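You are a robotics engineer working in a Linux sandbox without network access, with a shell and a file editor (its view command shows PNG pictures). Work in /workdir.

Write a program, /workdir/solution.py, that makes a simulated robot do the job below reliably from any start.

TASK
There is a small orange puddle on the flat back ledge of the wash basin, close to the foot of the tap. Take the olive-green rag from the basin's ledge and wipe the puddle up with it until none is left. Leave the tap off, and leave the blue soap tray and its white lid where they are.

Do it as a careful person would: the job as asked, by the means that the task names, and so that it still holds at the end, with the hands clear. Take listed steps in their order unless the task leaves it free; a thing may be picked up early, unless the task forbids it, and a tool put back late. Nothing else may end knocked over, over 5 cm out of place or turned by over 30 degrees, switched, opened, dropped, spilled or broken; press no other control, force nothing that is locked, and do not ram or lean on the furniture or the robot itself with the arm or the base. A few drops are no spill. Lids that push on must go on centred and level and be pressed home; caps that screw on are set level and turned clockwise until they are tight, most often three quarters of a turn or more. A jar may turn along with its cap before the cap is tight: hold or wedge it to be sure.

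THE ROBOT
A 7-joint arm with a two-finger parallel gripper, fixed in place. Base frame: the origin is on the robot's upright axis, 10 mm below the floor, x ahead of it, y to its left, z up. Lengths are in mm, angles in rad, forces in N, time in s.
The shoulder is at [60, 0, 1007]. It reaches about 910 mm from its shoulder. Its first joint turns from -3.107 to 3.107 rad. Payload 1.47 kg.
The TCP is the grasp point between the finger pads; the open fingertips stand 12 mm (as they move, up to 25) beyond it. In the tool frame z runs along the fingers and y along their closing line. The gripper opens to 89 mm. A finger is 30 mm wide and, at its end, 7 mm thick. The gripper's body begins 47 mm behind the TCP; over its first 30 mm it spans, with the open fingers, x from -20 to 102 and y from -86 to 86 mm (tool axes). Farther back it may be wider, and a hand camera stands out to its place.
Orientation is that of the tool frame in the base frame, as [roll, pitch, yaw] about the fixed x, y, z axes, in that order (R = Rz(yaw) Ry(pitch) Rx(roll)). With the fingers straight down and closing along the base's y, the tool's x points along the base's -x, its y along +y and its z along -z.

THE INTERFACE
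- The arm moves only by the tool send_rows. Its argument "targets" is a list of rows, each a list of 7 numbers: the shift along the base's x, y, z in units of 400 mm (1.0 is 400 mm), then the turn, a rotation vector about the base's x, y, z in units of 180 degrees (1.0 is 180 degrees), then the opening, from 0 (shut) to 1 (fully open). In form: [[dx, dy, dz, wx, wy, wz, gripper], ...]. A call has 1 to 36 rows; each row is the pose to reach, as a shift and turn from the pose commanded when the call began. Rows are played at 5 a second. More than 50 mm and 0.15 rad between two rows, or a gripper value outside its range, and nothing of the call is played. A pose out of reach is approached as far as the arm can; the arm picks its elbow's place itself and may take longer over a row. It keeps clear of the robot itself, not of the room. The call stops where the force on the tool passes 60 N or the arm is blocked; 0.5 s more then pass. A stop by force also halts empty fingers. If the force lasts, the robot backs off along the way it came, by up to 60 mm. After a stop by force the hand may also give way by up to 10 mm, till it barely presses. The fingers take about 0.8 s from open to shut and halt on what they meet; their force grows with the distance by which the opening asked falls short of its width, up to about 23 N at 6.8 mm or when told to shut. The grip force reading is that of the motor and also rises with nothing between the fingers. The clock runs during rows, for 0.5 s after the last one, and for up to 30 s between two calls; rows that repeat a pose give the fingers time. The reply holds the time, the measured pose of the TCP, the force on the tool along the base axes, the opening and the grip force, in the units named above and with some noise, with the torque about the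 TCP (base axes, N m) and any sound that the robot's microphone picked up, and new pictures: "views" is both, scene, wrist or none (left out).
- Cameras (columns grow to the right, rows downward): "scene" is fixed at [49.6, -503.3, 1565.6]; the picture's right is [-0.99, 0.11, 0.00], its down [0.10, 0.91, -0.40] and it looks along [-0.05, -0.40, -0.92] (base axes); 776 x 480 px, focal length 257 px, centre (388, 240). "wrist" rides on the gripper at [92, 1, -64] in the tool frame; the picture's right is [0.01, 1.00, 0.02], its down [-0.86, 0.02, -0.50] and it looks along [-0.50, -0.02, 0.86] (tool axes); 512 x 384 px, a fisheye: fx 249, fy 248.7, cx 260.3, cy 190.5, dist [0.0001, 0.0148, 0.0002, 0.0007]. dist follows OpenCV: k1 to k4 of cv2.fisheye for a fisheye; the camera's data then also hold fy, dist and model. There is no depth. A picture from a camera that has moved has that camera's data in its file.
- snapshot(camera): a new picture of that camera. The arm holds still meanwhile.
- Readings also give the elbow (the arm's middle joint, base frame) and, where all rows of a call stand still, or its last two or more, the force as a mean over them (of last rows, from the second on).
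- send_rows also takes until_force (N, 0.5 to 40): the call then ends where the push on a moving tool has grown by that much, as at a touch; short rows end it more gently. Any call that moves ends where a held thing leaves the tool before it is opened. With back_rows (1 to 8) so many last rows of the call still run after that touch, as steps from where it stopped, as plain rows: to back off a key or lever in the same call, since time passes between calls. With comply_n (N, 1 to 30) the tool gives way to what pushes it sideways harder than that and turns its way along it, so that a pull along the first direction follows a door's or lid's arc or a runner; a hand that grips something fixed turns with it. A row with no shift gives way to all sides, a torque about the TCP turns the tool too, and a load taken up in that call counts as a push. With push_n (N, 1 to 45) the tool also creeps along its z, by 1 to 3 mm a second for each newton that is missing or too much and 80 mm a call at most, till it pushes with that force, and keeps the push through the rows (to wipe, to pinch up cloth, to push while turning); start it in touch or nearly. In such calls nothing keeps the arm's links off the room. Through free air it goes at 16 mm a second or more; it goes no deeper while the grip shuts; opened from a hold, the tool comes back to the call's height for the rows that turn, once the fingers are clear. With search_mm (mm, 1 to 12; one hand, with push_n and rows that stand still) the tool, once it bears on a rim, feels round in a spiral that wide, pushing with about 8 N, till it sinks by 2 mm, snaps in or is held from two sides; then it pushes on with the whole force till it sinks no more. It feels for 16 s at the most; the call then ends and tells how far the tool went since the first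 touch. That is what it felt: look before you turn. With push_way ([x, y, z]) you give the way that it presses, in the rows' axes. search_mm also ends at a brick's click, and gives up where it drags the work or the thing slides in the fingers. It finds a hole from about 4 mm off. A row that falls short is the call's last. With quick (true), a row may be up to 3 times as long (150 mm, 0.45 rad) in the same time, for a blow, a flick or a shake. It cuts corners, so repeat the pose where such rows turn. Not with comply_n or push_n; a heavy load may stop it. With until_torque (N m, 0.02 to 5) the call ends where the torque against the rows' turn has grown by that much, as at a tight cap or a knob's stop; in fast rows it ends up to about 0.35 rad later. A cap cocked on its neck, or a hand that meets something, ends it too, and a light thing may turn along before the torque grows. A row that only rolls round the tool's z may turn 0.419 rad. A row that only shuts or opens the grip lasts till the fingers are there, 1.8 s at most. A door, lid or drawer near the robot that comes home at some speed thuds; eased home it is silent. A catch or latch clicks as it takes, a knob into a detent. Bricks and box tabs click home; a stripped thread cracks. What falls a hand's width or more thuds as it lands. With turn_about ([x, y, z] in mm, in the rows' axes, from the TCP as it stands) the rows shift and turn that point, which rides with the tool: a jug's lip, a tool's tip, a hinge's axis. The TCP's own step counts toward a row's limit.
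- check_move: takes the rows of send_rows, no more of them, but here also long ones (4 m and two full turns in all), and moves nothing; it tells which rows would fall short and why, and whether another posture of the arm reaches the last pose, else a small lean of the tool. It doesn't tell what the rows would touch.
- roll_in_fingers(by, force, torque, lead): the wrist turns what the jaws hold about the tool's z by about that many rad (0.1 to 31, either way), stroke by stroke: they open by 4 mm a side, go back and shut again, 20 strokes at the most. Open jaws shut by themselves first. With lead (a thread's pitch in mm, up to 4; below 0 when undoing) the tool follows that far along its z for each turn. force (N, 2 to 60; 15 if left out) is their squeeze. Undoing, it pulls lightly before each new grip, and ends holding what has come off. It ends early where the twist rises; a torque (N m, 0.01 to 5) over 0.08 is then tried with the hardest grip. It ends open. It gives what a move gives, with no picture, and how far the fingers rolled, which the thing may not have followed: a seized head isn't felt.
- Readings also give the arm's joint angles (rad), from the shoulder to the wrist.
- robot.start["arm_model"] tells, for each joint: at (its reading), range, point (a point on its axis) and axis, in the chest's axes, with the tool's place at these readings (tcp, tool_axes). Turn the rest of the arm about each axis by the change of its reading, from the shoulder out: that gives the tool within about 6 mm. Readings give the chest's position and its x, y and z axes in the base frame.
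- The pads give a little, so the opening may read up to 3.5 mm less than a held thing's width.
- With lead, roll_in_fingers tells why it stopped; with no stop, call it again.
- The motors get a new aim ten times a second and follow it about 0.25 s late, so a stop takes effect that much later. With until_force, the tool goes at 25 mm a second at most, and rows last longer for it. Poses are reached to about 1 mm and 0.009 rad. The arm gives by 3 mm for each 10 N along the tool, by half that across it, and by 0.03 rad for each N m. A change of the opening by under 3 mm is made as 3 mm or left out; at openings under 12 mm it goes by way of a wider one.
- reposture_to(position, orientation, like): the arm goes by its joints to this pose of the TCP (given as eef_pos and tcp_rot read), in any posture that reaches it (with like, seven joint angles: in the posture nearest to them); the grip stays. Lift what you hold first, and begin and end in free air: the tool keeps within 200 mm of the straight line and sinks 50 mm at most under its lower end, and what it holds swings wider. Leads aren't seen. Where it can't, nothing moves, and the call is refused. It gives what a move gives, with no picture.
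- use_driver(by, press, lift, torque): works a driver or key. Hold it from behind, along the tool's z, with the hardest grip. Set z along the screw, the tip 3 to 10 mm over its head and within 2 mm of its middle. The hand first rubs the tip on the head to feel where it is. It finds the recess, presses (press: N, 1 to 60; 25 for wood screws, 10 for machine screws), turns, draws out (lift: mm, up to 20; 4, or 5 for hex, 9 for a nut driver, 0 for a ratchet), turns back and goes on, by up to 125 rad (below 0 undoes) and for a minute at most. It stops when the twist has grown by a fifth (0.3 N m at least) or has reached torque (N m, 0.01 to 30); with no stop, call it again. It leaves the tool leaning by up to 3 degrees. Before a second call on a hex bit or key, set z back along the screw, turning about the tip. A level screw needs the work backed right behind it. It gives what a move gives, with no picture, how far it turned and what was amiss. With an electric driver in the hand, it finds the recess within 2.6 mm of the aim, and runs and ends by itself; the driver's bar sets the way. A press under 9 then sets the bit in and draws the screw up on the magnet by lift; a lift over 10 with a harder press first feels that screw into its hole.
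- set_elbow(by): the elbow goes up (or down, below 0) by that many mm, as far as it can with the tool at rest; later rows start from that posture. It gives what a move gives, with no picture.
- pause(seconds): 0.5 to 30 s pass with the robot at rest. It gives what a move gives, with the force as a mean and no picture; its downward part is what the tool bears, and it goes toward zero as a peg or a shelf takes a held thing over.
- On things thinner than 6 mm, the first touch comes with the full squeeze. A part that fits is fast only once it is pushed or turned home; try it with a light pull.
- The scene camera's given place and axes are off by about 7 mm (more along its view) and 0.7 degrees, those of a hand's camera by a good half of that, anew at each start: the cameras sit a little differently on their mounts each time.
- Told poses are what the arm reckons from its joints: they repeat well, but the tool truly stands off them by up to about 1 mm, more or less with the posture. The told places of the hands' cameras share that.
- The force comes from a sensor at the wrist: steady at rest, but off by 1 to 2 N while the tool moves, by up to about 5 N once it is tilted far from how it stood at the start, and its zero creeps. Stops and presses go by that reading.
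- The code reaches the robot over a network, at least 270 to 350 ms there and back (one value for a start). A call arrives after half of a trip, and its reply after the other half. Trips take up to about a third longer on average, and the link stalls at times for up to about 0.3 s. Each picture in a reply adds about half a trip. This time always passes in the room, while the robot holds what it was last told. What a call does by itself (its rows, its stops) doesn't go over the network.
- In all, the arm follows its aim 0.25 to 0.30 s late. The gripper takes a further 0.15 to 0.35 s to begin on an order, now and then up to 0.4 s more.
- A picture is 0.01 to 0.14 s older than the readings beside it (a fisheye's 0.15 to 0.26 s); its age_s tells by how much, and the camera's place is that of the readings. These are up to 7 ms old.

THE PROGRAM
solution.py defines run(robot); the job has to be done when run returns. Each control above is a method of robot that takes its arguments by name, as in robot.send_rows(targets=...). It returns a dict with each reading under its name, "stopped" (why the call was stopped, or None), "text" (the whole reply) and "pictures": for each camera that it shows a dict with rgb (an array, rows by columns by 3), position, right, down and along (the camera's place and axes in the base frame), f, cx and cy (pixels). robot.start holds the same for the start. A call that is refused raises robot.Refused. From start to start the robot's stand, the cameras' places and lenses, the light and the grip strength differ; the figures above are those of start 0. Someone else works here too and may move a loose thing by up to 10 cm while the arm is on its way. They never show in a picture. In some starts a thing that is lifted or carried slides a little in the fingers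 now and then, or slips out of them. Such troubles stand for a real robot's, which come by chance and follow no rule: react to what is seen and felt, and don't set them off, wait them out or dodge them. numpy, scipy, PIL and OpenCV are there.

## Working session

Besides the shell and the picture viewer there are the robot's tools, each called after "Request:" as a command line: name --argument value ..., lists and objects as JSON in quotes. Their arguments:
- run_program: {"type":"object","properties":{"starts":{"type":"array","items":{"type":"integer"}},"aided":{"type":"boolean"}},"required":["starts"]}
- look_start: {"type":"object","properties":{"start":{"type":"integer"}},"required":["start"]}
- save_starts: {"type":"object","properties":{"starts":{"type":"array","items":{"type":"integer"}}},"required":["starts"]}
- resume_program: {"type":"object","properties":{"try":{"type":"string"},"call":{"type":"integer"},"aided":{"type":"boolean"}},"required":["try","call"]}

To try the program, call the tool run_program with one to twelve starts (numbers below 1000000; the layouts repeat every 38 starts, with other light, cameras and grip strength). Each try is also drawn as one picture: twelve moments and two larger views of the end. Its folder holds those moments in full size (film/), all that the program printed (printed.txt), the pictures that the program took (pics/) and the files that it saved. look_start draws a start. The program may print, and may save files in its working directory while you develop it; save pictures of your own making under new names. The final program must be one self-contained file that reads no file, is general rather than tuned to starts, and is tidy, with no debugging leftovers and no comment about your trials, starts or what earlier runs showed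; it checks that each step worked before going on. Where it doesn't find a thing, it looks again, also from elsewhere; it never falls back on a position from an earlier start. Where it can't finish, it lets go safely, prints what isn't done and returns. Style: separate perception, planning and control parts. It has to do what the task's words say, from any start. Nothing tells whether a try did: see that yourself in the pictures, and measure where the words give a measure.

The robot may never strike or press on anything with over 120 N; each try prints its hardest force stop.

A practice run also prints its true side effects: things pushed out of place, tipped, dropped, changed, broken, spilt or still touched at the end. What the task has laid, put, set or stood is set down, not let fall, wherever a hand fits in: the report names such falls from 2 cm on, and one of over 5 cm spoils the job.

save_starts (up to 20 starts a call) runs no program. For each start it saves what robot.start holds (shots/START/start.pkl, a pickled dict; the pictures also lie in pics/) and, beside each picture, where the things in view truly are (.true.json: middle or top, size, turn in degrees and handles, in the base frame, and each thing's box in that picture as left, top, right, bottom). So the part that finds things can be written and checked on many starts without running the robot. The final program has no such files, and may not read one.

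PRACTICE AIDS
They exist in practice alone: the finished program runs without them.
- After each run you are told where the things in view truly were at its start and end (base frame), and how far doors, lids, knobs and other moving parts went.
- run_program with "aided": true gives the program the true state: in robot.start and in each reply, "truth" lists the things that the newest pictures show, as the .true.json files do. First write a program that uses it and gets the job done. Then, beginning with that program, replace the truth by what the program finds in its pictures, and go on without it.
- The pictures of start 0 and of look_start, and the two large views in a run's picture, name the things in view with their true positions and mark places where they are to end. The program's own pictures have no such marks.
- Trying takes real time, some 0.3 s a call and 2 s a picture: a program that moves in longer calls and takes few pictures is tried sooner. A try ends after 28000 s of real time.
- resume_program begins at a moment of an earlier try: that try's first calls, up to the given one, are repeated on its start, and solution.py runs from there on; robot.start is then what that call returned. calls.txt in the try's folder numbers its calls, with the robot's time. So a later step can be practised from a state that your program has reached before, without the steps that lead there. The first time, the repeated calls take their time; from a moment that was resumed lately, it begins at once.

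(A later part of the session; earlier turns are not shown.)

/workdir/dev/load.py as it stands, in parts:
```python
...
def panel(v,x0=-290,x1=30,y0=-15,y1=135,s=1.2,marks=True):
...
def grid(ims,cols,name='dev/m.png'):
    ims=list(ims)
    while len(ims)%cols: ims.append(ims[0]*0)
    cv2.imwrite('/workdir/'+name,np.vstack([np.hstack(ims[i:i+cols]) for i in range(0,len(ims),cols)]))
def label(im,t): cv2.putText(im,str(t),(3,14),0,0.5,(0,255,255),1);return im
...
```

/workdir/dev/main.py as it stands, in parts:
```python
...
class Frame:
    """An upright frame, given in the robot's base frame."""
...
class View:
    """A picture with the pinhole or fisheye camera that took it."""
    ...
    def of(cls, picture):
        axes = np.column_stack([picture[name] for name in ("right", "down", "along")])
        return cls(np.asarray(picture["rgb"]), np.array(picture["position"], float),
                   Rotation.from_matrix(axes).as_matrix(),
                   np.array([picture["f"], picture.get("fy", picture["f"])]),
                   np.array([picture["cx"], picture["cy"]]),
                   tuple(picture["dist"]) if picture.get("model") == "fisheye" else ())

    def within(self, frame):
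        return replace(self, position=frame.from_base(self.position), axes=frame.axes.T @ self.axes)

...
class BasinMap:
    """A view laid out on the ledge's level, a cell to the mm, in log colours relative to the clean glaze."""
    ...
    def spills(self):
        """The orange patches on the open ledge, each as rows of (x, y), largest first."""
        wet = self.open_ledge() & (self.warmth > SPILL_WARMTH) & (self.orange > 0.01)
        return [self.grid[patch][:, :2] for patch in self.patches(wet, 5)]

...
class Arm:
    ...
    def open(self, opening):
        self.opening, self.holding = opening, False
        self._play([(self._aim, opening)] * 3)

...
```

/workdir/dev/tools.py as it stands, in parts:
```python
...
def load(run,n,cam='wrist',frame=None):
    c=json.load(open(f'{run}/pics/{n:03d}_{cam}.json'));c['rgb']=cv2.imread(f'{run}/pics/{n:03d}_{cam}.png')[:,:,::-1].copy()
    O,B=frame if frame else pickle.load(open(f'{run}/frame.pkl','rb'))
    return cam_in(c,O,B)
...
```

View /workdir/dev/m.png

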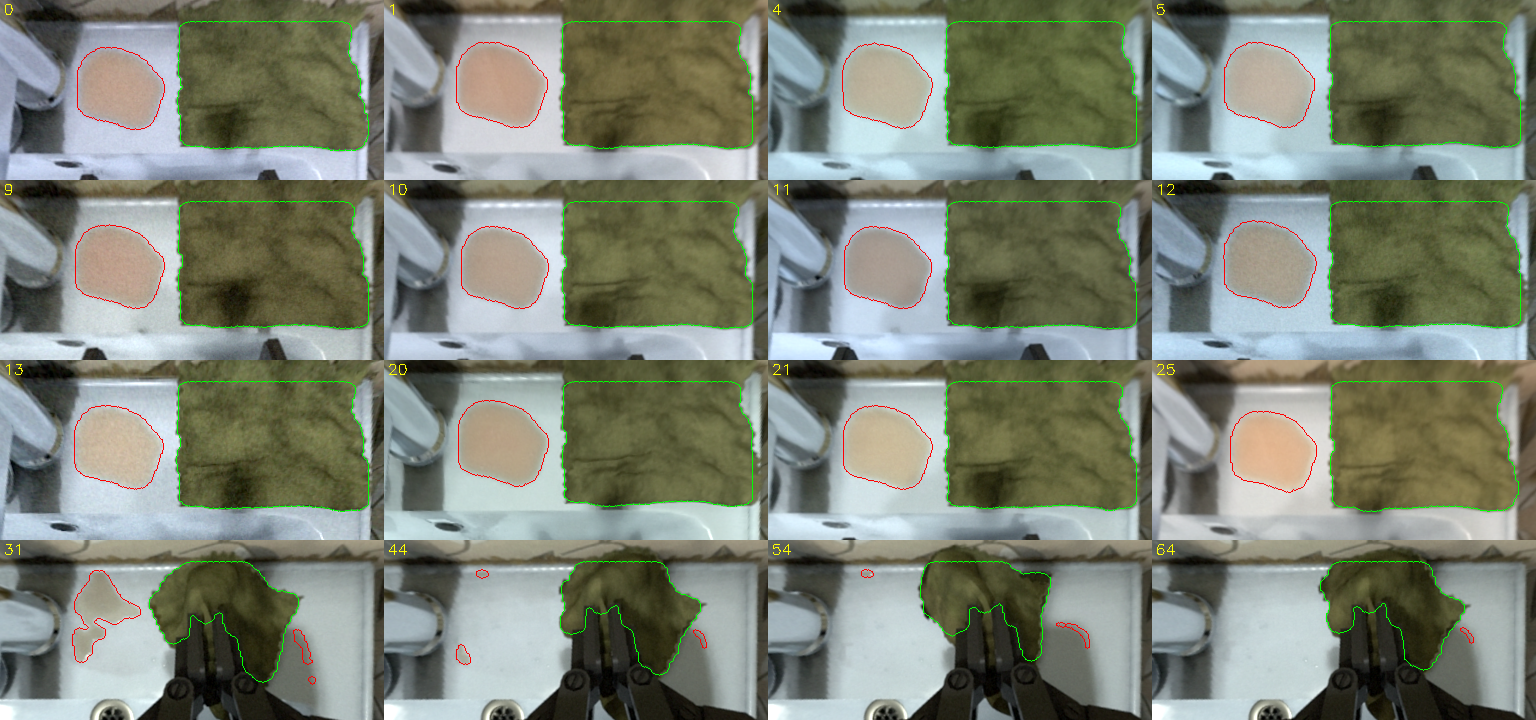

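```bash
cd /workdir; cat dev/main.py
```

```text
"""Wipe the puddle off the wash basin's back ledge with the rag, then put the rag back.

All planning is done in the basin frame: its origin lies on the back wall behind the tap, level with the
ledge; x runs along the wall from the rag's side to the soap tray's, y out of the wall and z up.
Lengths are in mm, angles in degrees, forces in N.
"""
from dataclasses import dataclass, replace
from itertools import combinations

import cv2
import numpy as np
from scipy import optimize
from scipy.spatial.transform import Rotation

# The shape of the basin and its fittings, in the basin frame.
HALF_RIM = np.array([(280, 0), (278, 200), (273, 280), (258, 335), (220, 375), (160, 405), (80, 421), (0, 425)], float)
BASIN_MIDDLE = np.array([0.0, 210.0])
DRAIN = np.array([5.0, 181.0, -147.0])
TRAY_AREA = [(110, 0), (310, 0), (310, 170), (110, 170)]
SIDE_WALL_X = -303.0
LEDGE_DEPTH = 112.0
TAP_FOOT, TAP_RADIUS = np.array([0.0, 50.0]), 24.0


class Trouble(Exception):
    """A step did not work."""


class RagLost(Trouble):
    """The fingers no longer hold the rag."""


# ---------------------------------------------------------------------------------------------- geometry

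def turn(axis, degrees):
    return Rotation.from_euler(axis, degrees, degrees=True).as_matrix()


def angle_between(a, b):
    return abs((a - b + 180) % 360 - 180)


def level_grid(xs, ys, height):
    x, y = np.meshgrid(xs, ys)
    return np.dstack([x, y, np.full_like(x, height)])


def disc(radius):
    return cv2.getStructuringElement(cv2.MORPH_ELLIPSE, (2 * radius + 1, 2 * radius + 1))


def rim_outline():
    return np.vstack([HALF_RIM, HALF_RIM[-2::-1] * [-1, 1]])


@dataclass(frozen=True)
class Frame:
    """An upright frame, given in the robot's base frame."""
    origin: np.ndarray
    yaw: float

    @property
    def axes(self):
        return turn("z", self.yaw)

    def to_base(self, points):
        return np.asarray(points) @ self.axes.T + self.origin

    def from_base(self, points):
        return (np.asarray(points) - self.origin) @ self.axes


@dataclass(frozen=True)
class View:
    """A picture with the pinhole or fisheye camera that took it."""
    rgb: np.ndarray
    position: np.ndarray
    axes: np.ndarray
    focal: np.ndarray
    centre: np.ndarray
    fisheye: tuple

    @classmethod
    def of(cls, picture):
        axes = np.column_stack([picture[name] for name in ("right", "down", "along")])
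        return cls(np.asarray(picture["rgb"]), np.array(picture["position"], float),
                   Rotation.from_matrix(axes).as_matrix(),
                   np.array([picture["f"], picture.get("fy", picture["f"])]),
                   np.array([picture["cx"], picture["cy"]]),
                   tuple(picture["dist"]) if picture.get("model") == "fisheye" else ())

    def within(self, frame):
        return replace(self, position=frame.from_base(self.position), axes=frame.axes.T @ self.axes)

    def corrected(self, mount):
        """The view with its camera shifted by mount[:3] and turned by mount[3:] (rad), in its own axes."""
        return replace(self, position=self.position + self.axes @ mount[:3],
                       axes=self.axes @ Rotation.from_rotvec(mount[3:]).as_matrix())

    def _stretch(self, angle):
        return 1 + sum(k * angle ** (2 * i + 2) for i, k in enumerate(self.fisheye))

    def project(self, points):
        local = (np.asarray(points) - self.position) @ self.axes
        if not self.fisheye:
            return self.centre + self.focal * local[..., :2] / np.maximum(local[..., 2:], 1e-3)
        off_axis = np.linalg.norm(local[..., :2], axis=-1, keepdims=True) + 1e-9
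        angle = np.arctan2(off_axis, local[..., 2:])
        return self.centre + self.focal * local[..., :2] / off_axis * angle * self._stretch(angle)

    def own_rays(self, pixels):
        """Unit rays through the pixels, in the camera's own axes."""
        flat = (np.asarray(pixels, float) - self.centre) / self.focal
        radius = np.linalg.norm(flat, axis=-1, keepdims=True) + 1e-9
        angle = np.arctan(radius)
        if self.fisheye:
            for _ in range(12):
                angle = radius / self._stretch(angle)
        return np.concatenate([flat / radius * np.sin(angle), np.cos(angle)], axis=-1)

    def sample(self, grid, blur=0.0):
        """The colours seen at a grid of points; black where they lie outside the picture."""
        pixels = np.clip(self.project(grid), -1e4, 1e4).astype(np.float32)
        picture = self.rgb.astype(np.float32)
        if blur:
            picture = cv2.GaussianBlur(picture, (0, 0), blur)
        return cv2.remap(picture, pixels[..., 0], pixels[..., 1], cv2.INTER_LINEAR)


# --------------------------------------------------------------------------- perception: where the basin is

SEARCH_RANGE, SEARCH_CELL, TEMPLATE_CELLS = 1100.0, 12.0, 65
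SEARCH_HEIGHTS = np.arange(760.0, 941.0, 20.0)
SEARCH_YAWS = np.arange(0.0, 360.0, 4.0)
MOUNT_SPREAD = np.array([2.5, 2.5, 2.5, 0.005, 0.005, 0.005])


def basin_evidence(view, height):
    """Map of the floor plan, for a rim at this height: edges of white glaze (x, y), blue, and dark spots below."""
    ticks = np.arange(-SEARCH_RANGE, SEARCH_RANGE, SEARCH_CELL)
    white = np.percentile(view.rgb[..., 2], 97)
    colour = view.sample(level_grid(ticks, ticks, height), blur=1.0)
    seen = cv2.erode((colour.sum(-1) > 12).astype(np.uint8), np.ones((3, 3)))
    level = np.log(colour + 0.1 * white)
    blue = np.clip((level[..., 2] - level[..., 0] - 0.45) / 0.3, 0, 1)
    glaze = np.clip(2 * level[..., 2] - level[..., 0], np.log(0.35 * white), np.log(1.4 * white))
    edges = np.dstack(np.gradient(cv2.GaussianBlur(glaze, (0, 0), 0.7))[::-1])
    steepness = np.linalg.norm(edges, axis=-1)
    edges *= (seen * steepness / (steepness ** 2 + 0.09 ** 2))[..., None]
    bowl = view.sample(level_grid(ticks, ticks, height + DRAIN[2]), blur=1.0)[..., 2]
    ring = cv2.circle(np.zeros((9, 9), np.uint8), (4, 4), 4, 1)
    spots = np.clip(np.log((cv2.erode(bowl, ring) + 5) / (cv2.blur(bowl, (3, 3)) + 5)) / 0.4, 0, 1)
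    return np.dstack([edges, blue, cv2.dilate(spots, np.ones((2, 2)))]).astype(np.float32)


def basin_template(yaw):
    """What basin_evidence shows of a basin at this yaw: its rim, the soap tray and the drain."""
    def patch(outline, blur):
        corners = (np.asarray(outline) - BASIN_MIDDLE) @ turn("z", yaw)[:2, :2].T / SEARCH_CELL + TEMPLATE_CELLS // 2
        image = np.zeros((TEMPLATE_CELLS, TEMPLATE_CELLS), np.uint8)
        cv2.fillPoly(image, [np.round(corners * 16).astype(np.int32)], 255, cv2.LINE_AA, 4)
        return cv2.GaussianBlur(image / 255.0, (0, 0), blur)

    edges = np.dstack(np.gradient(patch(rim_outline() * 0.985, 0.8))[::-1])
    edges /= np.linalg.norm(edges, axis=-1).sum()
    tray = patch(TRAY_AREA, 1.0) * 0.2 * (SEARCH_CELL / 100) ** 2
    drain = patch(DRAIN[:2] + [(-6, -6), (6, -6), (6, 6), (-6, 6)], 0.6)
    return np.dstack([edges, tray, 0.3 * drain / drain.sum()]).astype(np.float32)


def find_basin(views):
    """The rough basin frame from views in the base frame, or None if no place stands out."""
    templates = [basin_template(yaw) for yaw in SEARCH_YAWS]
    found = []
    for height in SEARCH_HEIGHTS:
        evidence = sum(basin_evidence(view, height) for view in views) / len(views)
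        for yaw, template in zip(SEARCH_YAWS, templates):
            _, score, _, corner = cv2.minMaxLoc(cv2.matchTemplate(evidence, template, cv2.TM_CCORR))
            middle = (np.array(corner) + TEMPLATE_CELLS // 2) * SEARCH_CELL - SEARCH_RANGE
            found.append((score, Frame(np.r_[middle - turn("z", yaw)[:2, :2] @ BASIN_MIDDLE, height], yaw)))
    score, best = max(found, key=lambda entry: entry[0])
    rival = max(other for other, frame in found if angle_between(frame.yaw, best.yaw) > 25)
    return best if score > max(0.45, 1.12 * rival) else None


def match_features(views):
    """Features seen in two views: the pairs of view numbers, and the two rays in the cameras' own axes."""
    sift = cv2.SIFT_create(1500, contrastThreshold=0.02)
    features = []
    for view in views:
        grey = cv2.cvtColor(view.rgb, cv2.COLOR_RGB2GRAY)
        keys, looks = sift.detectAndCompute(cv2.convertScaleAbs(grey, alpha=220 / max(np.percentile(grey, 98), 1)), None)
        features.append((view.own_rays(np.array([key.pt for key in keys]).reshape(-1, 2) - 0.25), looks))
    pairs, rays = [], []
    for a, b in combinations(range(len(views)), 2):
        (rays_a, looks_a), (rays_b, looks_b) = features[a], features[b]
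        if min(len(rays_a), len(rays_b)) < 2:
            continue
        for best, second in cv2.BFMatcher().knnMatch(looks_a, looks_b, k=2):
            if best.distance < 0.8 * second.distance:
                pairs.append((a, b))
                rays.append((rays_a[best.queryIdx], rays_b[best.trainIdx]))
    return np.array(pairs, int).reshape(-1, 2), np.array(rays).reshape(-1, 2, 3)


def sight_lines(views, pairs, rays):
    origins = np.array([view.position for view in views])[pairs]
    ways = np.einsum("npij,npj->npi", np.array([view.axes for view in views])[pairs], rays)
    return origins[:, 0], ways[:, 0], origins[:, 1], ways[:, 1]


def triangulate(origins_a, ways_a, origins_b, ways_b):
    """Where pairs of sight lines cross, and by how much they miss (inf where they give no depth)."""
    across = np.cross(ways_a, ways_b)
    spread = np.linalg.norm(across, axis=-1, keepdims=True) + 1e-9
    baseline = origins_b - origins_a
    range_a = np.sum(np.cross(baseline, ways_b) * across, axis=-1, keepdims=True) / spread ** 2
    range_b = np.sum(np.cross(baseline, ways_a) * across, axis=-1, keepdims=True) / spread ** 2
    near_a, near_b = origins_a + range_a * ways_a, origins_b + range_b * ways_b
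    sound = ((spread > 0.12) & (range_a > 50) & (range_b > 50))[:, 0]
    return (near_a + near_b) / 2, np.where(sound, np.linalg.norm(near_a - near_b, axis=-1), np.inf)


def densest(values, width=8.0):
    """The middle and the count of the fullest window of values."""
    values = np.sort(values)
    counts = np.searchsorted(values, values + width) - np.arange(len(values))
    first = int(np.argmax(counts))
    return float(np.median(values[first:first + counts[first]])), int(counts[first])


def measure_walls(views, rough):
    """Fit the two tiled walls and the error of the camera's mount; returns (basin frame, mount) or None."""
    pairs, rays = match_features(views)
    points, gaps = triangulate(*sight_lines([view.within(rough) for view in views], pairs, rays))
    usable = (gaps < 8) & (points[:, 2] > 30) & (points[:, 2] < 400)
    on_back = usable & (np.abs(points[:, 1]) < 90) & (np.abs(points[:, 0]) < 500)
    if on_back.sum() < 60:
        return None
    skew = max(np.arange(-12, 12.1, 0.5), key=lambda angle: densest((points[on_back] @ turn("z", angle))[:, 1])[1])
    points = points @ turn("z", skew)
    back = densest(points[on_back, 1])[0]
    on_side = usable & (np.abs(points[:, 0] - SIDE_WALL_X) < 90) & (points[:, 1] > back + 20)
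    if on_side.sum() < 12:
        return None
    side = densest(points[on_side, 0])[0]
    on_back &= (np.abs(points[:, 1] - back) < 10) & (points[:, 0] > side + 15)
    on_side &= np.abs(points[:, 0] - side) < 10
    used = on_back | on_side
    normal = np.eye(3)[on_back[used].astype(int)]

    def misfit(guess):
        mount, frame, corner = guess[:6], Frame(rough.origin, rough.yaw + guess[6]), np.r_[guess[7:], 0]
        origin_a, way_a, origin_b, way_b = sight_lines([view.corrected(mount).within(frame) for view in views],
                                                       pairs[used], rays[used])
        reach = np.sum((corner - origin_a) * normal, axis=1) / np.sum(way_a * normal, axis=1)
        aim = origin_a + reach[:, None] * way_a - origin_b
        error = aim / np.linalg.norm(aim, axis=1, keepdims=True) - way_b
        return np.r_[error.ravel() / 0.004, 2 * mount / MOUNT_SPREAD]

    fit = optimize.least_squares(misfit, np.r_[np.zeros(6), skew, side, back], loss="soft_l1",
                                 x_scale=np.r_[MOUNT_SPREAD, 1, 3, 3]).x
    if np.any(np.abs(fit[:6]) > 6 * MOUNT_SPREAD):
        return None
    yaw = rough.yaw + fit[6]
    return Frame(rough.origin + turn("z", yaw) @ [fit[7] - SIDE_WALL_X, fit[8], 0], yaw), fit[:6]


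def crossing(origins, targets):
    """The point that the lines from the origins through the targets agree on."""
    origins = np.array(origins)
    ways = np.array(targets) - origins
    ways /= np.linalg.norm(ways, axis=1, keepdims=True)
    return optimize.least_squares(lambda point: np.cross(point - origins, ways).ravel(), np.median(targets, axis=0),
                                  loss="cauchy", f_scale=2).x


def measure_drain(views):
    """The place of the drain, the dark disc in the bowl, or None."""
    ticks = np.arange(-70.0, 70.1)
    place = DRAIN
    for _ in range(2):
        grid = place + level_grid(ticks, ticks, 0.0)
        origins, targets = [], []
        for view in views:
            level = np.log(view.sample(grid)[..., 2] + 5)
            _, depth, _, (column, row) = cv2.minMaxLoc(cv2.GaussianBlur(level, (0, 0), 22) - cv2.GaussianBlur(level, (0, 0), 9))
            if depth > 0.2 and max(abs(ticks[column]), abs(ticks[row])) < 60:
                origins.append(view.position)
                targets.append(grid[row, column])
        if len(origins) < 3:
            return None
        place = crossing(origins, targets)
    return place


def measure_basin(views, rough):
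    """The exact basin frame and the camera's mount error, or None if walls and drain don't agree."""
    walls = measure_walls(views, rough)
    if walls is None:
        return None
    frame, mount = walls
    drain = measure_drain([view.corrected(mount).within(frame) for view in views])
    if drain is None or np.linalg.norm(drain[:2] - DRAIN[:2]) > 8:
        return None
    return Frame(frame.origin + [0, 0, drain[2] - DRAIN[2]], frame.yaw), mount


# ------------------------------------------------------------------------- perception: the rag and the spill

SPILL_WARMTH = 0.075


class BasinMap:
    """A view laid out on the ledge's level, a cell to the mm, in log colours relative to the clean glaze."""

    def __init__(self, view):
        self.grid = level_grid(np.arange(-285.0, 285.0), np.arange(-10.0, 400.0), 0.0)
        self.x, self.y = self.grid[..., 0], self.grid[..., 1]
        inside = np.zeros(self.x.shape, np.uint8)
        cv2.fillPoly(inside, [(rim_outline() - self.grid[0, 0, :2]).astype(np.int32)], 1)
        self.inside = cv2.erode(inside, disc(4)) > 0
        level = np.log(cv2.GaussianBlur(view.sample(self.grid), (0, 0), 1.0) + 4)
        ledge = level[self.inside & (self.x < -TAP_RADIUS) & (self.y < LEDGE_DEPTH - 3)]
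        glaze = ledge[ledge[:, 2] > np.percentile(ledge[:, 2], 97) - 0.2]
        red, green, blue = np.moveaxis(level - np.median(glaze, axis=0), -1, 0)
< truncated lines 328-355 >
...f.grid[patch][:, :2] for patch in self.patches(wet, 5)]

    def share_open(self, cells):
        """How much of these cells is in plain view."""
        columns, rows = np.round(cells - self.grid[0, 0, :2]).astype(int).T
        return float(self.open_ledge()[rows, columns].mean())


# ---------------------------------------------------------------------------------------------- planning

FINGER_CORNER = np.array([-15.0, 0.0, 24.5])  # the shut fingertips' lowest edge, in the tool frame
LEDGE_TILT = 52.0  # lean that keeps wrist and camera clear of the glass shelf and the wall
CARRY_HEIGHT, HOP_HEIGHT, LOWEST_HEIGHT = 50.0, 24.0, -16.0
WIPE_AREA = np.array([(-215.0, 29.0), (-52.0, 92.0)])  # where shut fingers clear the walls, tap and ledge's edge
PINCH_AREA = np.array([(-205.0, 40.0), (-88.0, 88.0)])  # the same for open fingers
ASIDE = np.array([-205.0, 62.0, 35.0])  # where the held rag leaves the camera a free view of the puddle's place
LANE_WIDTH, LANE_RUN_OUT, SHORTEST_LANE = 24.0, 15.0, 45.0


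@dataclass(frozen=True)
class Pose:
    position: np.ndarray
    axes: np.ndarray


def hand_pose(position, tilt, swing=0.0, roll=0.0):
    """The hand, camera uppermost: tilted from straight down toward the wall, then swung toward the tap."""
    straight_down = np.array([[0.0, -1.0, 0.0], [-1.0, 0.0, 0.0], [0.0, 0.0, -1.0]])
    return Pose(np.array(position, float), turn("z", swing) @ turn("x", -tilt) @ straight_down @ turn("z", roll))


def fingertip_pose(point, tilt, swing):
    axes = hand_pose(point, tilt, swing).axes
    return Pose(np.asarray(point) - axes @ FINGER_CORNER, axes)


def ledge_pose(x, y, height):
    """Fingertips over the ledge; toward the tap the hand swings round to keep its body off the spout."""
    return fingertip_pose((x, y, height), LEDGE_TILT, np.interp(x, [-170, -100], [0, 30]))


def ledge_path(start, end, spacing=20.0):
    count = max(1, int(np.ceil(np.linalg.norm(np.subtract(end, start)) / spacing)))
    return [ledge_pose(*point) for point in np.linspace(start, end, count + 1)[1:]]


HUB = np.array([-20.0, 380.0, 280.0])
OVERVIEW = hand_pose((-20, 350, 260), 35)
LEDGE_VIEW = hand_pose((-140, 170, 75), 50)
SURVEYS = [
    [hand_pose((-60, 270, 170), 55), hand_pose((-150, 260, 120), 60, -20), hand_pose((-110, 250, 130), 40, 0, 25),
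     hand_pose((-50, 250, 110), 65, 25), hand_pose((-110, 250, 110), 55, 0, -25)],
    [hand_pose((-160, 280, 190), 55, -10), hand_pose((-20, 270, 150), 55, -25), hand_pose((-90, 260, 140), 70, 10)],
]


def turn_to_wall(axes, wrist_angle):
    """Poses at the hub that turn the camera's side toward the wall, the way round that the wrist allows."""
    swing = np.degrees(np.arctan2(axes[0, 0], -axes[1, 0]))
    swing = min(swing + np.array([-360, 0, 360]), key=lambda angle: abs(np.degrees(wrist_angle) + angle))
    return [hand_pose(HUB, 0, swing * share) for share in (2 / 3, 1 / 3)]


def pinch_point(rag):
    """Where to gather a fold of a rag on the ledge; None if too little of it lies there."""
    on_ledge = rag[rag[:, 1] < LEDGE_DEPTH]
    if len(on_ledge) < 1200:
        return None
    return np.clip(on_ledge.mean(axis=0) + [12, 8], *PINCH_AREA)


def wiping_lanes(cells):
    """Strokes (start, end) that cover the cells, each leading away from the tap so nothing is pushed against it."""
    low, high = cells.min(axis=0), cells.max(axis=0)
    count = int(np.ceil((high[1] - low[1] + 1) / LANE_WIDTH))
    lanes = np.linspace(low[1], high[1], 2 * count + 1)[1::2]
    lanes = np.unique(np.clip(lanes, WIPE_AREA[0, 1], WIPE_AREA[1, 1]))
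    start = np.clip(high[0], WIPE_AREA[0, 0] + SHORTEST_LANE, WIPE_AREA[1, 0])
    end = np.clip(low[0] - LANE_RUN_OUT, WIPE_AREA[0, 0], start - SHORTEST_LANE)
    return [((start, y), (end, y)) for y in sorted(lanes, key=lambda y: abs(y - lanes.mean()))]


# ----------------------------------------------------------------------------------------------- control

MOST_ROWS = 36
FULL_OPENING, PINCH_OPENING = 1.0, 0.7
THINNEST_FOLD = 1.2
TOUCH_FORCE = 3.0


class Arm:
    """Moves the hand through poses given in its working frame, and watches the grip."""

    def __init__(self, robot):
        self.robot = robot
        self.reading = robot.start
        self.frame = Frame(np.zeros(3), 0.0)
        self.mount = np.zeros(6)
        self.opening = FULL_OPENING
        self.holding = False
        self.free_force = np.zeros(3)
        self._aim = self._measured()
        self._aim_is_exact = True

    def _measured(self):
        return Pose(np.array(self.reading["eef_pos"], float), Rotation.from_euler("xyz", self.reading["tcp_rot"]).as_matrix())

    @property
    def pose(self):
        measured = self._measured()
        return Pose(self.frame.from_base(measured.position), self.frame.axes.T @ measured.axes)

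    @property
    def fingertips(self):
        return self.pose.position + self.pose.axes @ FINGER_CORNER

    def _rows_through(self, poses, step, step_angle):
        rows, last = [], self._aim
        for pose in poses:
            goal = Pose(self.frame.to_base(pose.position), self.frame.axes @ pose.axes)
            shift, spin = goal.position - last.position, Rotation.from_matrix(goal.axes @ last.axes.T).as_rotvec()
            count = max(1, int(np.ceil(max(np.linalg.norm(shift) / step, np.linalg.norm(spin) / step_angle))))
            rows += [(Pose(last.position + shift * share, Rotation.from_rotvec(spin * share).as_matrix() @ last.axes),
                      self.opening) for share in np.arange(1, count + 1) / count]
            last = goal
        return rows

    def _play(self, rows, **options):
        """Play rows of (pose in the base frame, opening); returns why they were stopped, if they were."""
        stopped = None
        while rows and not stopped:
            batch, rows = rows[:MOST_ROWS], rows[MOST_ROWS:]
            targets = [[*((pose.position - self._aim.position) / 400),
                        *(Rotation.from_matrix(pose.axes @ self._aim.axes.T).as_rotvec() / np.pi), opening]
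                       for pose, opening in batch]
            self.reading = self.robot.send_rows(targets=np.array(targets).tolist(), **options)
            stopped = self.reading["stopped"]
            in_free_air = not stopped and not options
            self._aim = batch[-1][0] if in_free_air and self._aim_is_exact else self._measured()
            self._aim_is_exact = in_free_air
        return stopped

    def _check_grip(self, stopped):
        if not self.holding:
            return
        if stopped:
            self.reading = self.robot.pause(seconds=0.5)
        if self.reading["gripper_width"] < THINNEST_FOLD:
            self.holding = False
            raise RagLost("the rag slipped out of the fingers")

    def move(self, *poses, step=40.0, step_angle=0.13):
        """Go through free air and come to rest."""
        rows = self._rows_through(poses, step, step_angle)
        stopped = self._play(rows + rows[-1:])
        self._check_grip(stopped)
        if stopped or np.linalg.norm(self.pose.position - poses[-1].position) > 10:
            raise Trouble(f"a move fell short ({stopped or 'out of reach'})")
        self.free_force = self.frame.axes.T @ self.reading["wrist_force"]

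    def touch(self, pose):
        """Go toward the pose until the hand meets something."""
        stopped = self._play(self._rows_through([pose], 4.0, 0.05), until_force=TOUCH_FORCE)
        self._check_grip(None)
        if not stopped:
            raise Trouble("nothing was felt under the fingers")

    def _pressing(self, force):
        return {"push_n": float(np.clip(force + self.free_force[2], 1, 20)), "push_way": [0, 0, -1]}

    def rub(self, poses, force):
        """Bear down and slide through the poses."""
        stopped = self._play([(self._aim, self.opening)] * 3 + self._rows_through(poses, 6.0, 0.05), **self._pressing(force))
        self._check_grip(stopped)
        if stopped:
            raise Trouble(f"a stroke was stopped ({stopped})")

    def pinch(self, force):
        """Shut the fingers while they bear down; returns whether they hold a fold."""
        openings = [self.opening] * 4 + list(np.linspace(self.opening, 0, 8)[1:]) + [0.0] * 3
        self.opening = 0.0
        stopped = self._play([(self._aim, opening) for opening in openings], **self._pressing(force))
        self.holding = not stopped and self.reading["gripper_width"] >= THINNEST_FOLD
        return self.holding

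    def spread(self, force):
        """Open the fingers while they bear down, which smooths the fold out again."""
        openings = [0.0] * 2 + list(np.linspace(0, PINCH_OPENING, 6)[1:]) + [PINCH_OPENING] * 2
        self.opening, self.holding = PINCH_OPENING, False
        self._play([(self._aim, opening) for opening in openings], **self._pressing(force))

    def open(self, opening):
        self.opening, self.holding = opening, False
        self._play([(self._aim, opening)] * 3)

    def raise_elbow(self, height):
        missing = height - self.frame.from_base(self.reading["elbow"])[2]
        if missing > 30:
            self.reading = self.robot.set_elbow(by=float(missing))

    def picture(self, camera="wrist"):
        """A new view, in the base frame."""
        return View.of(self.robot.snapshot(camera=camera)["pictures"][camera])

    def look(self):
        """A new map of the basin from the hand's camera."""
        return BasinMap(self.picture().corrected(self.mount).within(self.frame))


# ----------------------------------------------------------------------------------------------- the job

PINCH_FORCE, WIPE_FORCE, SPREAD_FORCE = 8.0, 5.0, 3.0
ELBOW_HEIGHT = 400.0
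MOST_TAKES, MOST_ROUNDS = 8, 8


class Job:
    def __init__(self, robot):
        self.robot = robot
        self.arm = Arm(robot)
        self.at_ledge = False
        self.home = None
        self.wetted = np.empty((0, 2))
        self.rounds = 0
        self.clean = False

    def spot_basin(self):
        """Find the basin roughly; if need be, draw the hand in, turn it and look again."""
        views = [View.of(picture) for picture in self.robot.start["pictures"].values()]
        for _ in range(3):
            rough = find_basin(views)
            if rough:
                return rough
            pose, way = self.arm.pose, np.sign(self.arm.reading["joint angles"][6]) or 1.0
            self.arm.move(Pose(pose.position * [0.92, 0.92, 1] + [0, 0, 30], turn("z", 35 * way) @ pose.axes))
            views += [self.arm.picture("wrist"), self.arm.picture("scene")]
        raise Trouble("the basin was not found")

    def survey(self):
        """Come before the basin and measure where it is."""
        arm = self.arm
        arm.frame = self.spot_basin()
        arm.move(Pose(HUB, arm.pose.axes))
        arm.move(*turn_to_wall(arm.pose.axes, arm.reading["joint angles"][6]), OVERVIEW)
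        views = [arm.picture()]
        rough = find_basin(views) or find_basin(views + [arm.picture("scene")])
        if rough is None:
            raise Trouble("the basin was not seen from above")
        arm.frame = rough
        for poses in SURVEYS:
            for pose in poses:
                arm.move(pose)
                views.append(arm.picture())
            measured = measure_basin(views, rough)
            if measured:
                arm.frame, arm.mount = measured
                arm.move(LEDGE_VIEW)
                arm.raise_elbow(ELBOW_HEIGHT)
                return
        raise Trouble("the basin's place could not be measured")

    def glide(self, x, y, height):
        """Move the fingertips over the ledge, rising before they travel."""
        start = self.arm.fingertips
        risen = np.array([*start[:2], max(start[2], min(height, HOP_HEIGHT))])
        self.arm.move(ledge_pose(*risen), *ledge_path(risen, (x, y, height)), step=20.0, step_angle=0.1)

    def stand_back(self):
        """Bring the empty hand out from under the shelf, to where it sees the whole ledge."""
        if self.at_ledge:
            self.glide(*self.arm.fingertips[:2], CARRY_HEIGHT)
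            self.glide(-160, 110, CARRY_HEIGHT)
        self.arm.move(LEDGE_VIEW)
        self.at_ledge = False

    def find_rag(self):
        self.stand_back()
        rag = self.arm.look().rag()
        for pose in SURVEYS[1] if rag is None else []:
            self.arm.move(pose)
            rag = self.arm.look().rag()
            if rag is not None:
                self.arm.move(LEDGE_VIEW)
                break
        if rag is None:
            raise Trouble("the rag was not found")
        return rag

    def take_rag(self):
        """Pinch up a fold of the rag and lift it."""
        rag = self.find_rag()
        point = pinch_point(rag)
        if point is None:
            raise Trouble("the rag is not on the ledge")
        self.arm.open(PINCH_OPENING)
        self.at_ledge = True
        self.glide(-160, 110, CARRY_HEIGHT)
        self.glide(*point, CARRY_HEIGHT)
        rag = self.arm.look().rag()
        if rag is None or np.sum(np.linalg.norm(rag - point, axis=1) < 20) < 700:
            raise RagLost("the rag is no longer where it was seen")
        self.glide(*point, HOP_HEIGHT)
        self.arm.touch(ledge_pose(*point, LOWEST_HEIGHT))
        if not self.arm.pinch(PINCH_FORCE):
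            raise RagLost("the fingers shut on nothing")
        if self.home is None:
            self.home = point
        self.glide(*point, CARRY_HEIGHT)

    def stroke(self, start, end):
        self.glide(*start, HOP_HEIGHT)
        self.arm.touch(ledge_pose(*start, LOWEST_HEIGHT))
        height = self.arm.fingertips[2]
        self.arm.rub(ledge_path((*start, height), (*end, height), 6.0), WIPE_FORCE)

    def wipe(self):
        """Wipe what is seen until a look finds nothing, then go over the whole wetted place once more."""
        polished = False
        while self.rounds < MOST_ROUNDS:
            self.glide(*ASIDE)
            spills = self.arm.look().spills()
            if spills:
                self.wetted = np.vstack([self.wetted, *spills])
                cells = np.vstack(spills)
            elif polished or not len(self.wetted):
                self.clean = True
                return
            else:
                cells, polished = self.wetted, True
            self.rounds += 1
            for start, end in wiping_lanes(cells):
                self.stroke(start, end)

    def put_rag_back(self):
        self.glide(*self.home, HOP_HEIGHT)
        self.arm.touch(ledge_pose(*self.home, LOWEST_HEIGHT))
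        self.arm.spread(SPREAD_FORCE)
        self.stand_back()

    def do(self):
        self.survey()
        for _ in range(MOST_TAKES):
            try:
                self.take_rag()
                self.wipe()
                self.put_rag_back()
            except RagLost as loss:
                print(f"{loss}; taking it again")
                continue
            self.arm.look()
            return


def run(robot):
    job = Job(robot)
    job.do()
```

```bash
cd /workdir; cat dev/dbg.py; cat dev/load.py; cat dev/sheet.py; ls runs; ls dev; nproc
```

```text
# ---- development wrapper
import pickle as _pk
np.set_printoptions(suppress=True, precision=1, linewidth=220)
_run = run
_ARM = []
_init = Arm.__init__
def _i(self, robot): _init(self, robot); _ARM.append(self)
Arm.__init__ = _i
_play = Arm._play
_LOG = []
def _p(self, rows, **o):
    s = _play(self, rows, **o); r = self.reading
    _LOG.append(f"t{r['time_s']} n{len(rows)} {'T' if 'until_force' in o else 'P' if o else '-'} tip {self.fingertips} F {self.frame.axes.T @ r['wrist_force']} w {r['gripper_width']} {r['finger_force']} elb {self.frame.from_base(r['elbow']).round()} q {r['joint angles']} {s or ''}")
    return s
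Arm._play = _p
_look = Arm.look
_V = []
def _l(self):
    v = self.picture().corrected(self.mount).within(self.frame); _V.append(v.__dict__)
    m = BasinMap(v); rag = m.rag()
    _LOG.append(f"LOOK {len(_V)-1} rag {None if rag is None else (len(rag), rag.mean(0))} spills {[(len(s), s.mean(0).round().tolist()) for s in m.spills()]}")
    return m
Arm.look = _l
def run(robot):
    try:
        _run(robot)
    finally:
        a = _ARM[-1]
        _pk.dump(dict(views=_V, frame=a.frame.__dict__, mount=a.mount), open('looks.pkl', 'wb'))
        open('log.txt', 'w').write('\n'.join(_LOG) + '\n')
from tools import *
import importlib.util
spec=importlib.util.spec_from_file_location('main','/workdir/dev/main.py');S=importlib.util.module_from_spec(spec);sys.modules['main']=S;spec.loader.exec_module(S)
def panel(v,x0=-290,x1=30,y0=-15,y1=135,s=1.2,marks=True):
    m=S.BasinMap(v)
    im=v.sample(S.level_grid(np.arange(x1,x0,-1/s),np.arange(y0,y1,1/s),0.))[:,:,::-1]
    im=(255*np.clip(im/np.percentile(im,93)*.8,0,1)**.8).astype(np.uint8).copy()
    def outline(cells,col):
        k=np.zeros(im.shape[:2],np.uint8)
        c=np.round((cells-[x1,y0])*[-s,s]).astype(int);ok=(c>=0).all(1)&(c[:,0]<k.shape[1])&(c[:,1]<k.shape[0]);k[c[ok,1],c[ok,0]]=1
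        k=cv2.dilate(k,S.disc(int(s+1)))
        cv2.drawContours(im,cv2.findContours(k,cv2.RETR_LIST,cv2.CHAIN_APPROX_NONE)[0],-1,col,1)
    if marks:
        r=m.rag()
        if r is not None: outline(r,(0,255,0))
        for sp in m.spills(): outline(sp,(0,0,255))
    return im
def grid(ims,cols,name='dev/m.png'):
    ims=list(ims)
    while len(ims)%cols: ims.append(ims[0]*0)
    cv2.imwrite('/workdir/'+name,np.vstack([np.hstack(ims[i:i+cols]) for i in range(0,len(ims),cols)]))
def label(im,t): cv2.putText(im,str(t),(3,14),0,0.5,(0,255,255),1);return im
def looks(run): return [S.View(**v) for v in pickle.load(open(f'{run}/looks.pkl','rb'))['views']]
import sys,cv2,glob,numpy as np
run=sys.argv[1];pat=sys.argv[2] if len(sys.argv)>2 else '*wrist';cols=int(sys.argv[3]) if len(sys.argv)>3 else 3
fs=sorted(glob.glob(f'{run}/pics/{pat}.png'))
if len(sys.argv)>4: fs=eval('fs['+sys.argv[4]+']')
ims=[]
for f in fs:
    im=cv2.imread(f); im=(255*(im/255.)**0.75).astype(np.uint8)
    cv2.putText(im,f.split('/')[-1][:3],(5,20),0,0.7,(0,255,255),2);ims.append(im)
while len(ims)%cols: ims.append(ims[0]*0)
cv2.imwrite('/workdir/dev/m.png',np.vstack([np.hstack(ims[i:i+cols]) for i in range(0,len(ims),cols)]))
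003_start8
004_start8
005_start8
006_start8
007_start8
008_start8
009_start0
009_start1
009_start10
009_start11
009_start12
009_start13
009_start20
009_start21
009_start25
009_start4
009_start5
009_start9
base.py
dbg.py
e1.py
e2.py
e3.py
frames.py
load.py
m.png
main.py
mk.sh
mont.py
mont2.py
p1.py
p2.py
p3.py
sheet.py
surveys.pkl
t.py
tools.py
z.png
2
```

```bash
cd /workdir; sed -n 308,365p dev/main.py; cat dev/t.py; cat dev/tools.py
```

```text
# ------------------------------------------------------------------------- perception: the rag and the spill

SPILL_WARMTH = 0.075


class BasinMap:
    """A view laid out on the ledge's level, a cell to the mm, in log colours relative to the clean glaze."""

    def __init__(self, view):
        self.grid = level_grid(np.arange(-285.0, 285.0), np.arange(-10.0, 400.0), 0.0)
        self.x, self.y = self.grid[..., 0], self.grid[..., 1]
        inside = np.zeros(self.x.shape, np.uint8)
        cv2.fillPoly(inside, [(rim_outline() - self.grid[0, 0, :2]).astype(np.int32)], 1)
        self.inside = cv2.erode(inside, disc(4)) > 0
        level = np.log(cv2.GaussianBlur(view.sample(self.grid), (0, 0), 1.0) + 4)
        ledge = level[self.inside & (self.x < -TAP_RADIUS) & (self.y < LEDGE_DEPTH - 3)]
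        glaze = ledge[ledge[:, 2] > np.percentile(ledge[:, 2], 97) - 0.2]
        red, green, blue = np.moveaxis(level - np.median(glaze, axis=0), -1, 0)
        self.brightness, self.warmth, self.olive = green, red - blue, green - blue
        self.orange = red - green

    def patches(self, mask, least):
        """The connected patches of the mask that cover the least area (mm2), largest first."""
        count, labels, stats, _ = cv2.connectedComponentsWithStats(mask.astype(np.uint8))
        order = sorted(range(1, count), key=lambda label: -stats[label, cv2.CC_STAT_AREA])
        return [labels == label for label in order if stats[label, cv2.CC_STAT_AREA] >= least]

    def rag(self):
        """The cells that the rag covers, as rows of (x, y); None if it isn't seen."""
        cloth = self.inside & (self.olive > 0.33) & (self.brightness < -0.45) & (self.orange < 0.6 * self.olive)
        cloth = cv2.morphologyEx(cloth.astype(np.uint8), cv2.MORPH_CLOSE, disc(2))
        patches = self.patches(cv2.morphologyEx(cloth, cv2.MORPH_OPEN, disc(6)), 1200)
        return self.grid[patches[0]][:, :2] if patches else None

    def open_ledge(self):
        """The part of the ledge on the rag's side of the tap that is neither covered nor in deep shade."""
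        lit = cv2.erode((self.brightness > -0.75).astype(np.uint8), disc(1)) > 0
        cloth = (self.olive > 0.3) & (self.orange < 0.4 * self.olive)
        clear = cv2.erode((lit & ~cloth).astype(np.uint8), disc(3)) > 0
        off_tap = np.hypot(self.x - TAP_FOOT[0], self.y - TAP_FOOT[1]) > TAP_RADIUS + 2
        return clear & off_tap & (self.x < -TAP_RADIUS) & (self.x > -262) & (self.y > 5) & (self.y < LEDGE_DEPTH - 2)

    def spills(self):
        """The orange patches on the open ledge, each as rows of (x, y), largest first."""
        wet = self.open_ledge() & (self.warmth > SPILL_WARMTH) & (self.orange > 0.01)
        return [self.grid[patch][:, :2] for patch in self.patches(wet, 5)]

    def share_open(self, cells):
        """How much of these cells is in plain view."""
        columns, rows = np.round(cells - self.grid[0, 0, :2]).astype(int).T
        return float(self.open_ledge()[rows, columns].mean())


# ---------------------------------------------------------------------------------------------- planning

FINGER_CORNER = np.array([-15.0, 0.0, 24.5])  # the shut fingertips' lowest edge, in the tool frame
LEDGE_TILT = 52.0  # lean that keeps wrist and camera clear of the glass shelf and the wall
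from load import *
ALL=pickle.load(open('dev/surveys.pkl','rb'));ims=[]
for s,V in ALL.items():
    d=dict(V[6]);d['fisheye']=tuple(d.pop('dist'));v=S.View(**d);m=S.BasinMap(v)
    print(s,len(m.rag()),m.rag().mean(0),S.pinch_point(m.rag()),[(len(x),x.min(0),x.max(0)) for x in m.spills()])
    ims.append(label(panel(v),s))
print(S.wiping_lanes(m.spills()[0]))
F=S.Frame(np.array([659.,-362,838])+Rot.from_euler('z',np.pi/2).as_matrix()@[195,-53,-3],90.3)
for r,n in[('007',31),('008',44),('008',54),('008',64)]:
    c=json.load(open(f'runs/{r}_start8/pics/{n:03d}_wrist.json'));c['rgb']=cv2.imread(f'runs/{r}_start8/pics/{n:03d}_wrist.png')[:,:,::-1].copy()
    ims.append(label(panel(S.View.of(c).within(F)),n))
grid(ims,4)
for s in range(0,26):
    d,(O,B)=st(s);T=S.Frame(O+B@[193,-50,-5],np.degrees(np.arctan2(B[1,0],B[0,0]))+.8)
    if s in(4,10,13,21,25):
        f=S.find_basin([S.View.of(p) for p in d['pictures'].values()]);print(s,f and (T.from_base(f.origin),f.yaw-T.yaw))
import sys;sys.path.insert(0,'/workdir/dev')
from base import *
import glob
def load(run,n,cam='wrist',frame=None):
    c=json.load(open(f'{run}/pics/{n:03d}_{cam}.json'));c['rgb']=cv2.imread(f'{run}/pics/{n:03d}_{cam}.png')[:,:,::-1].copy()
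    O,B=frame if frame else pickle.load(open(f'{run}/frame.pkl','rb'))
    return cam_in(c,O,B)
def ortho(c,z=-6,u=(-130,330),v=(-110,150),s=2,grid=True,gam=0.75):
    U,V=np.meshgrid(np.arange(u[1],u[0],-1/s),np.arange(v[0],v[1],1/s))
    px=project(c,np.stack([U,V,U*0+z],-1)).astype(np.float32)
    im=cv2.remap(c['rgb'][:,:,::-1].copy(),px[...,0],px[...,1],cv2.INTER_CUBIC)
    im=(255*(im/255.)**gam).astype(np.uint8)
    if grid:
        for a in range(-500,700,50):
            x=int((u[1]-a)*s);y=int((a-v[0])*s)
            cv2.putText(im,str(a),(x+2,12),0,0.4,(0,255,255));cv2.putText(im,str(a),(2,y-2),0,0.4,(0,255,255))
            for b in range(-500,700,50): cv2.drawMarker(im,(x,int((b-v[0])*s)),(0,0,255),0,6)
    return im
def tri(obs):
    A=np.zeros((3,3));b=np.zeros(3)
    for c,px in obs:
        d=rays(c,np.array(px,float));M=np.eye(3)-np.outer(d,d);A+=M;b+=M@c['position']
    P=np.linalg.solve(A,b)
    return P,[np.linalg.norm(project(c,P)-px).round(1) for c,px in obs]
def chroma(c,lo=-0.02,hi=0.12,blur=1.0,ref=(70,80,45,55),**k):
    im=ortho(c,grid=False,gam=1,**k).astype(np.float32)
    im=cv2.GaussianBlur(im,(0,0),blur*k.get('s',2))+1
    w=np.log(im[...,2]/im[...,0])
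    L=im.mean(2)
    r=np.percentile(w[L>np.percentile(L,60)],30)
    return cv2.applyColorMap(np.clip((w-r-lo)/(hi-lo)*255,0,255).astype(np.uint8),cv2.COLORMAP_TURBO)
class Kin:
    def __init__(s,start,O,B):
        m=start['arm_model'];s.at=np.array(m['at']);s.rng=np.array(m['range'])
        C=np.array(start['chest position']);
        s.P=(np.array(m['point'])+C-O)@B;s.A=np.array(m['axis'])@B;s.A/=np.linalg.norm(s.A,axis=1)[:,None]
        s.T=(np.array(m['tcp'])+C-O)@B;s.R=B.T@np.array(m['tool_axes']).T
    def fk(s,q):
        R=np.eye(3);t=np.zeros(3);P=[];A=[]
        for i in range(7):
            p=R@s.P[i]+t;a=R@s.A[i];P.append(p);A.append(a)
            Q=Rot.from_rotvec(a*(q[i]-s.at[i])).as_matrix();R=Q@R;t=Q@(t-p)+p
        return np.array(P),np.array(A),R@s.T+t,R@s.R
def st(n):
    d=pickle.load(open(f'/workdir/shots/{n}/start.pkl','rb'))
    th=json.load(open(f'/workdir/shots/{n}/pics/000_wrist.true.json'))['things']+json.load(open(f'/workdir/shots/{n}/pics/000_scene.true.json'))['things']
    return d,truth_frame(th)
```

```bash
cd /workdir; cat > dev/t.py <<'E'
from load import *
F=S.Frame(np.array([659.,-362,838])+Rot.from_euler('z',np.pi/2).as_matrix()@[195,-53,-3],90.3)
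ims=[]
for r,n in[('007',31),('008',44),('008',54),('008',64)]:
    c=json.load(open(f'runs/{r}_start8/pics/{n:03d}_wrist.json'));c['rgb']=cv2.imread(f'runs/{r}_start8/pics/{n:03d}_wrist.png')[:,:,::-1].copy()
    v=S.View.of(c).within(F);m=S.BasinMap(v)
    ims.append(label(panel(v,s=2),n))
    for sp in m.spills():
        cc,rr=np.round(sp-m.grid[0,0,:2]).astype(int).T
        print(n,len(sp),sp.mean(0).round(),'bright %.2f warm %.3f max %.3f orange %.3f olive %.3f'%(m.brightness[rr,cc].mean(),m.warmth[rr,cc].mean(),m.warmth[rr,cc].max(),m.orange[rr,cc].mean(),m.olive[rr,cc].mean()))
grid(ims,2)
E
python3 dev/t.py; cat dev/main.py dev/dbg.py > solution.py
```

```text
31 1710 [-52.  44.] bright -0.28 warm 0.200 max 0.280 orange 0.070 olive 0.131
31 107 [-222.   74.] bright -0.64 warm 0.114 max 0.145 orange 0.019 olive 0.095
31 10 [-230.  101.] bright -0.64 warm 0.100 max 0.124 orange 0.021 olive 0.079
44 87 [-36.  81.] bright -0.21 warm 0.127 max 0.177 orange 0.046 olive 0.080
44 25 [-51.  13.] bright -0.34 warm 0.116 max 0.169 orange 0.046 olive 0.070
44 24 [-234.   66.] bright -0.52 warm 0.089 max 0.104 orange 0.018 olive 0.071
54 44 [-230.   62.] bright -0.52 warm 0.088 max 0.109 orange 0.021 olive 0.067
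54 25 [-52.  13.] bright -0.32 warm 0.112 max 0.160 orange 0.051 olive 0.062
54 6 [-214.   55.] bright -0.50 warm 0.083 max 0.096 orange 0.017 olive 0.066
64 14 [-232.   63.] bright -0.51 warm 0.084 max 0.091 orange 0.023 olive 0.061
```

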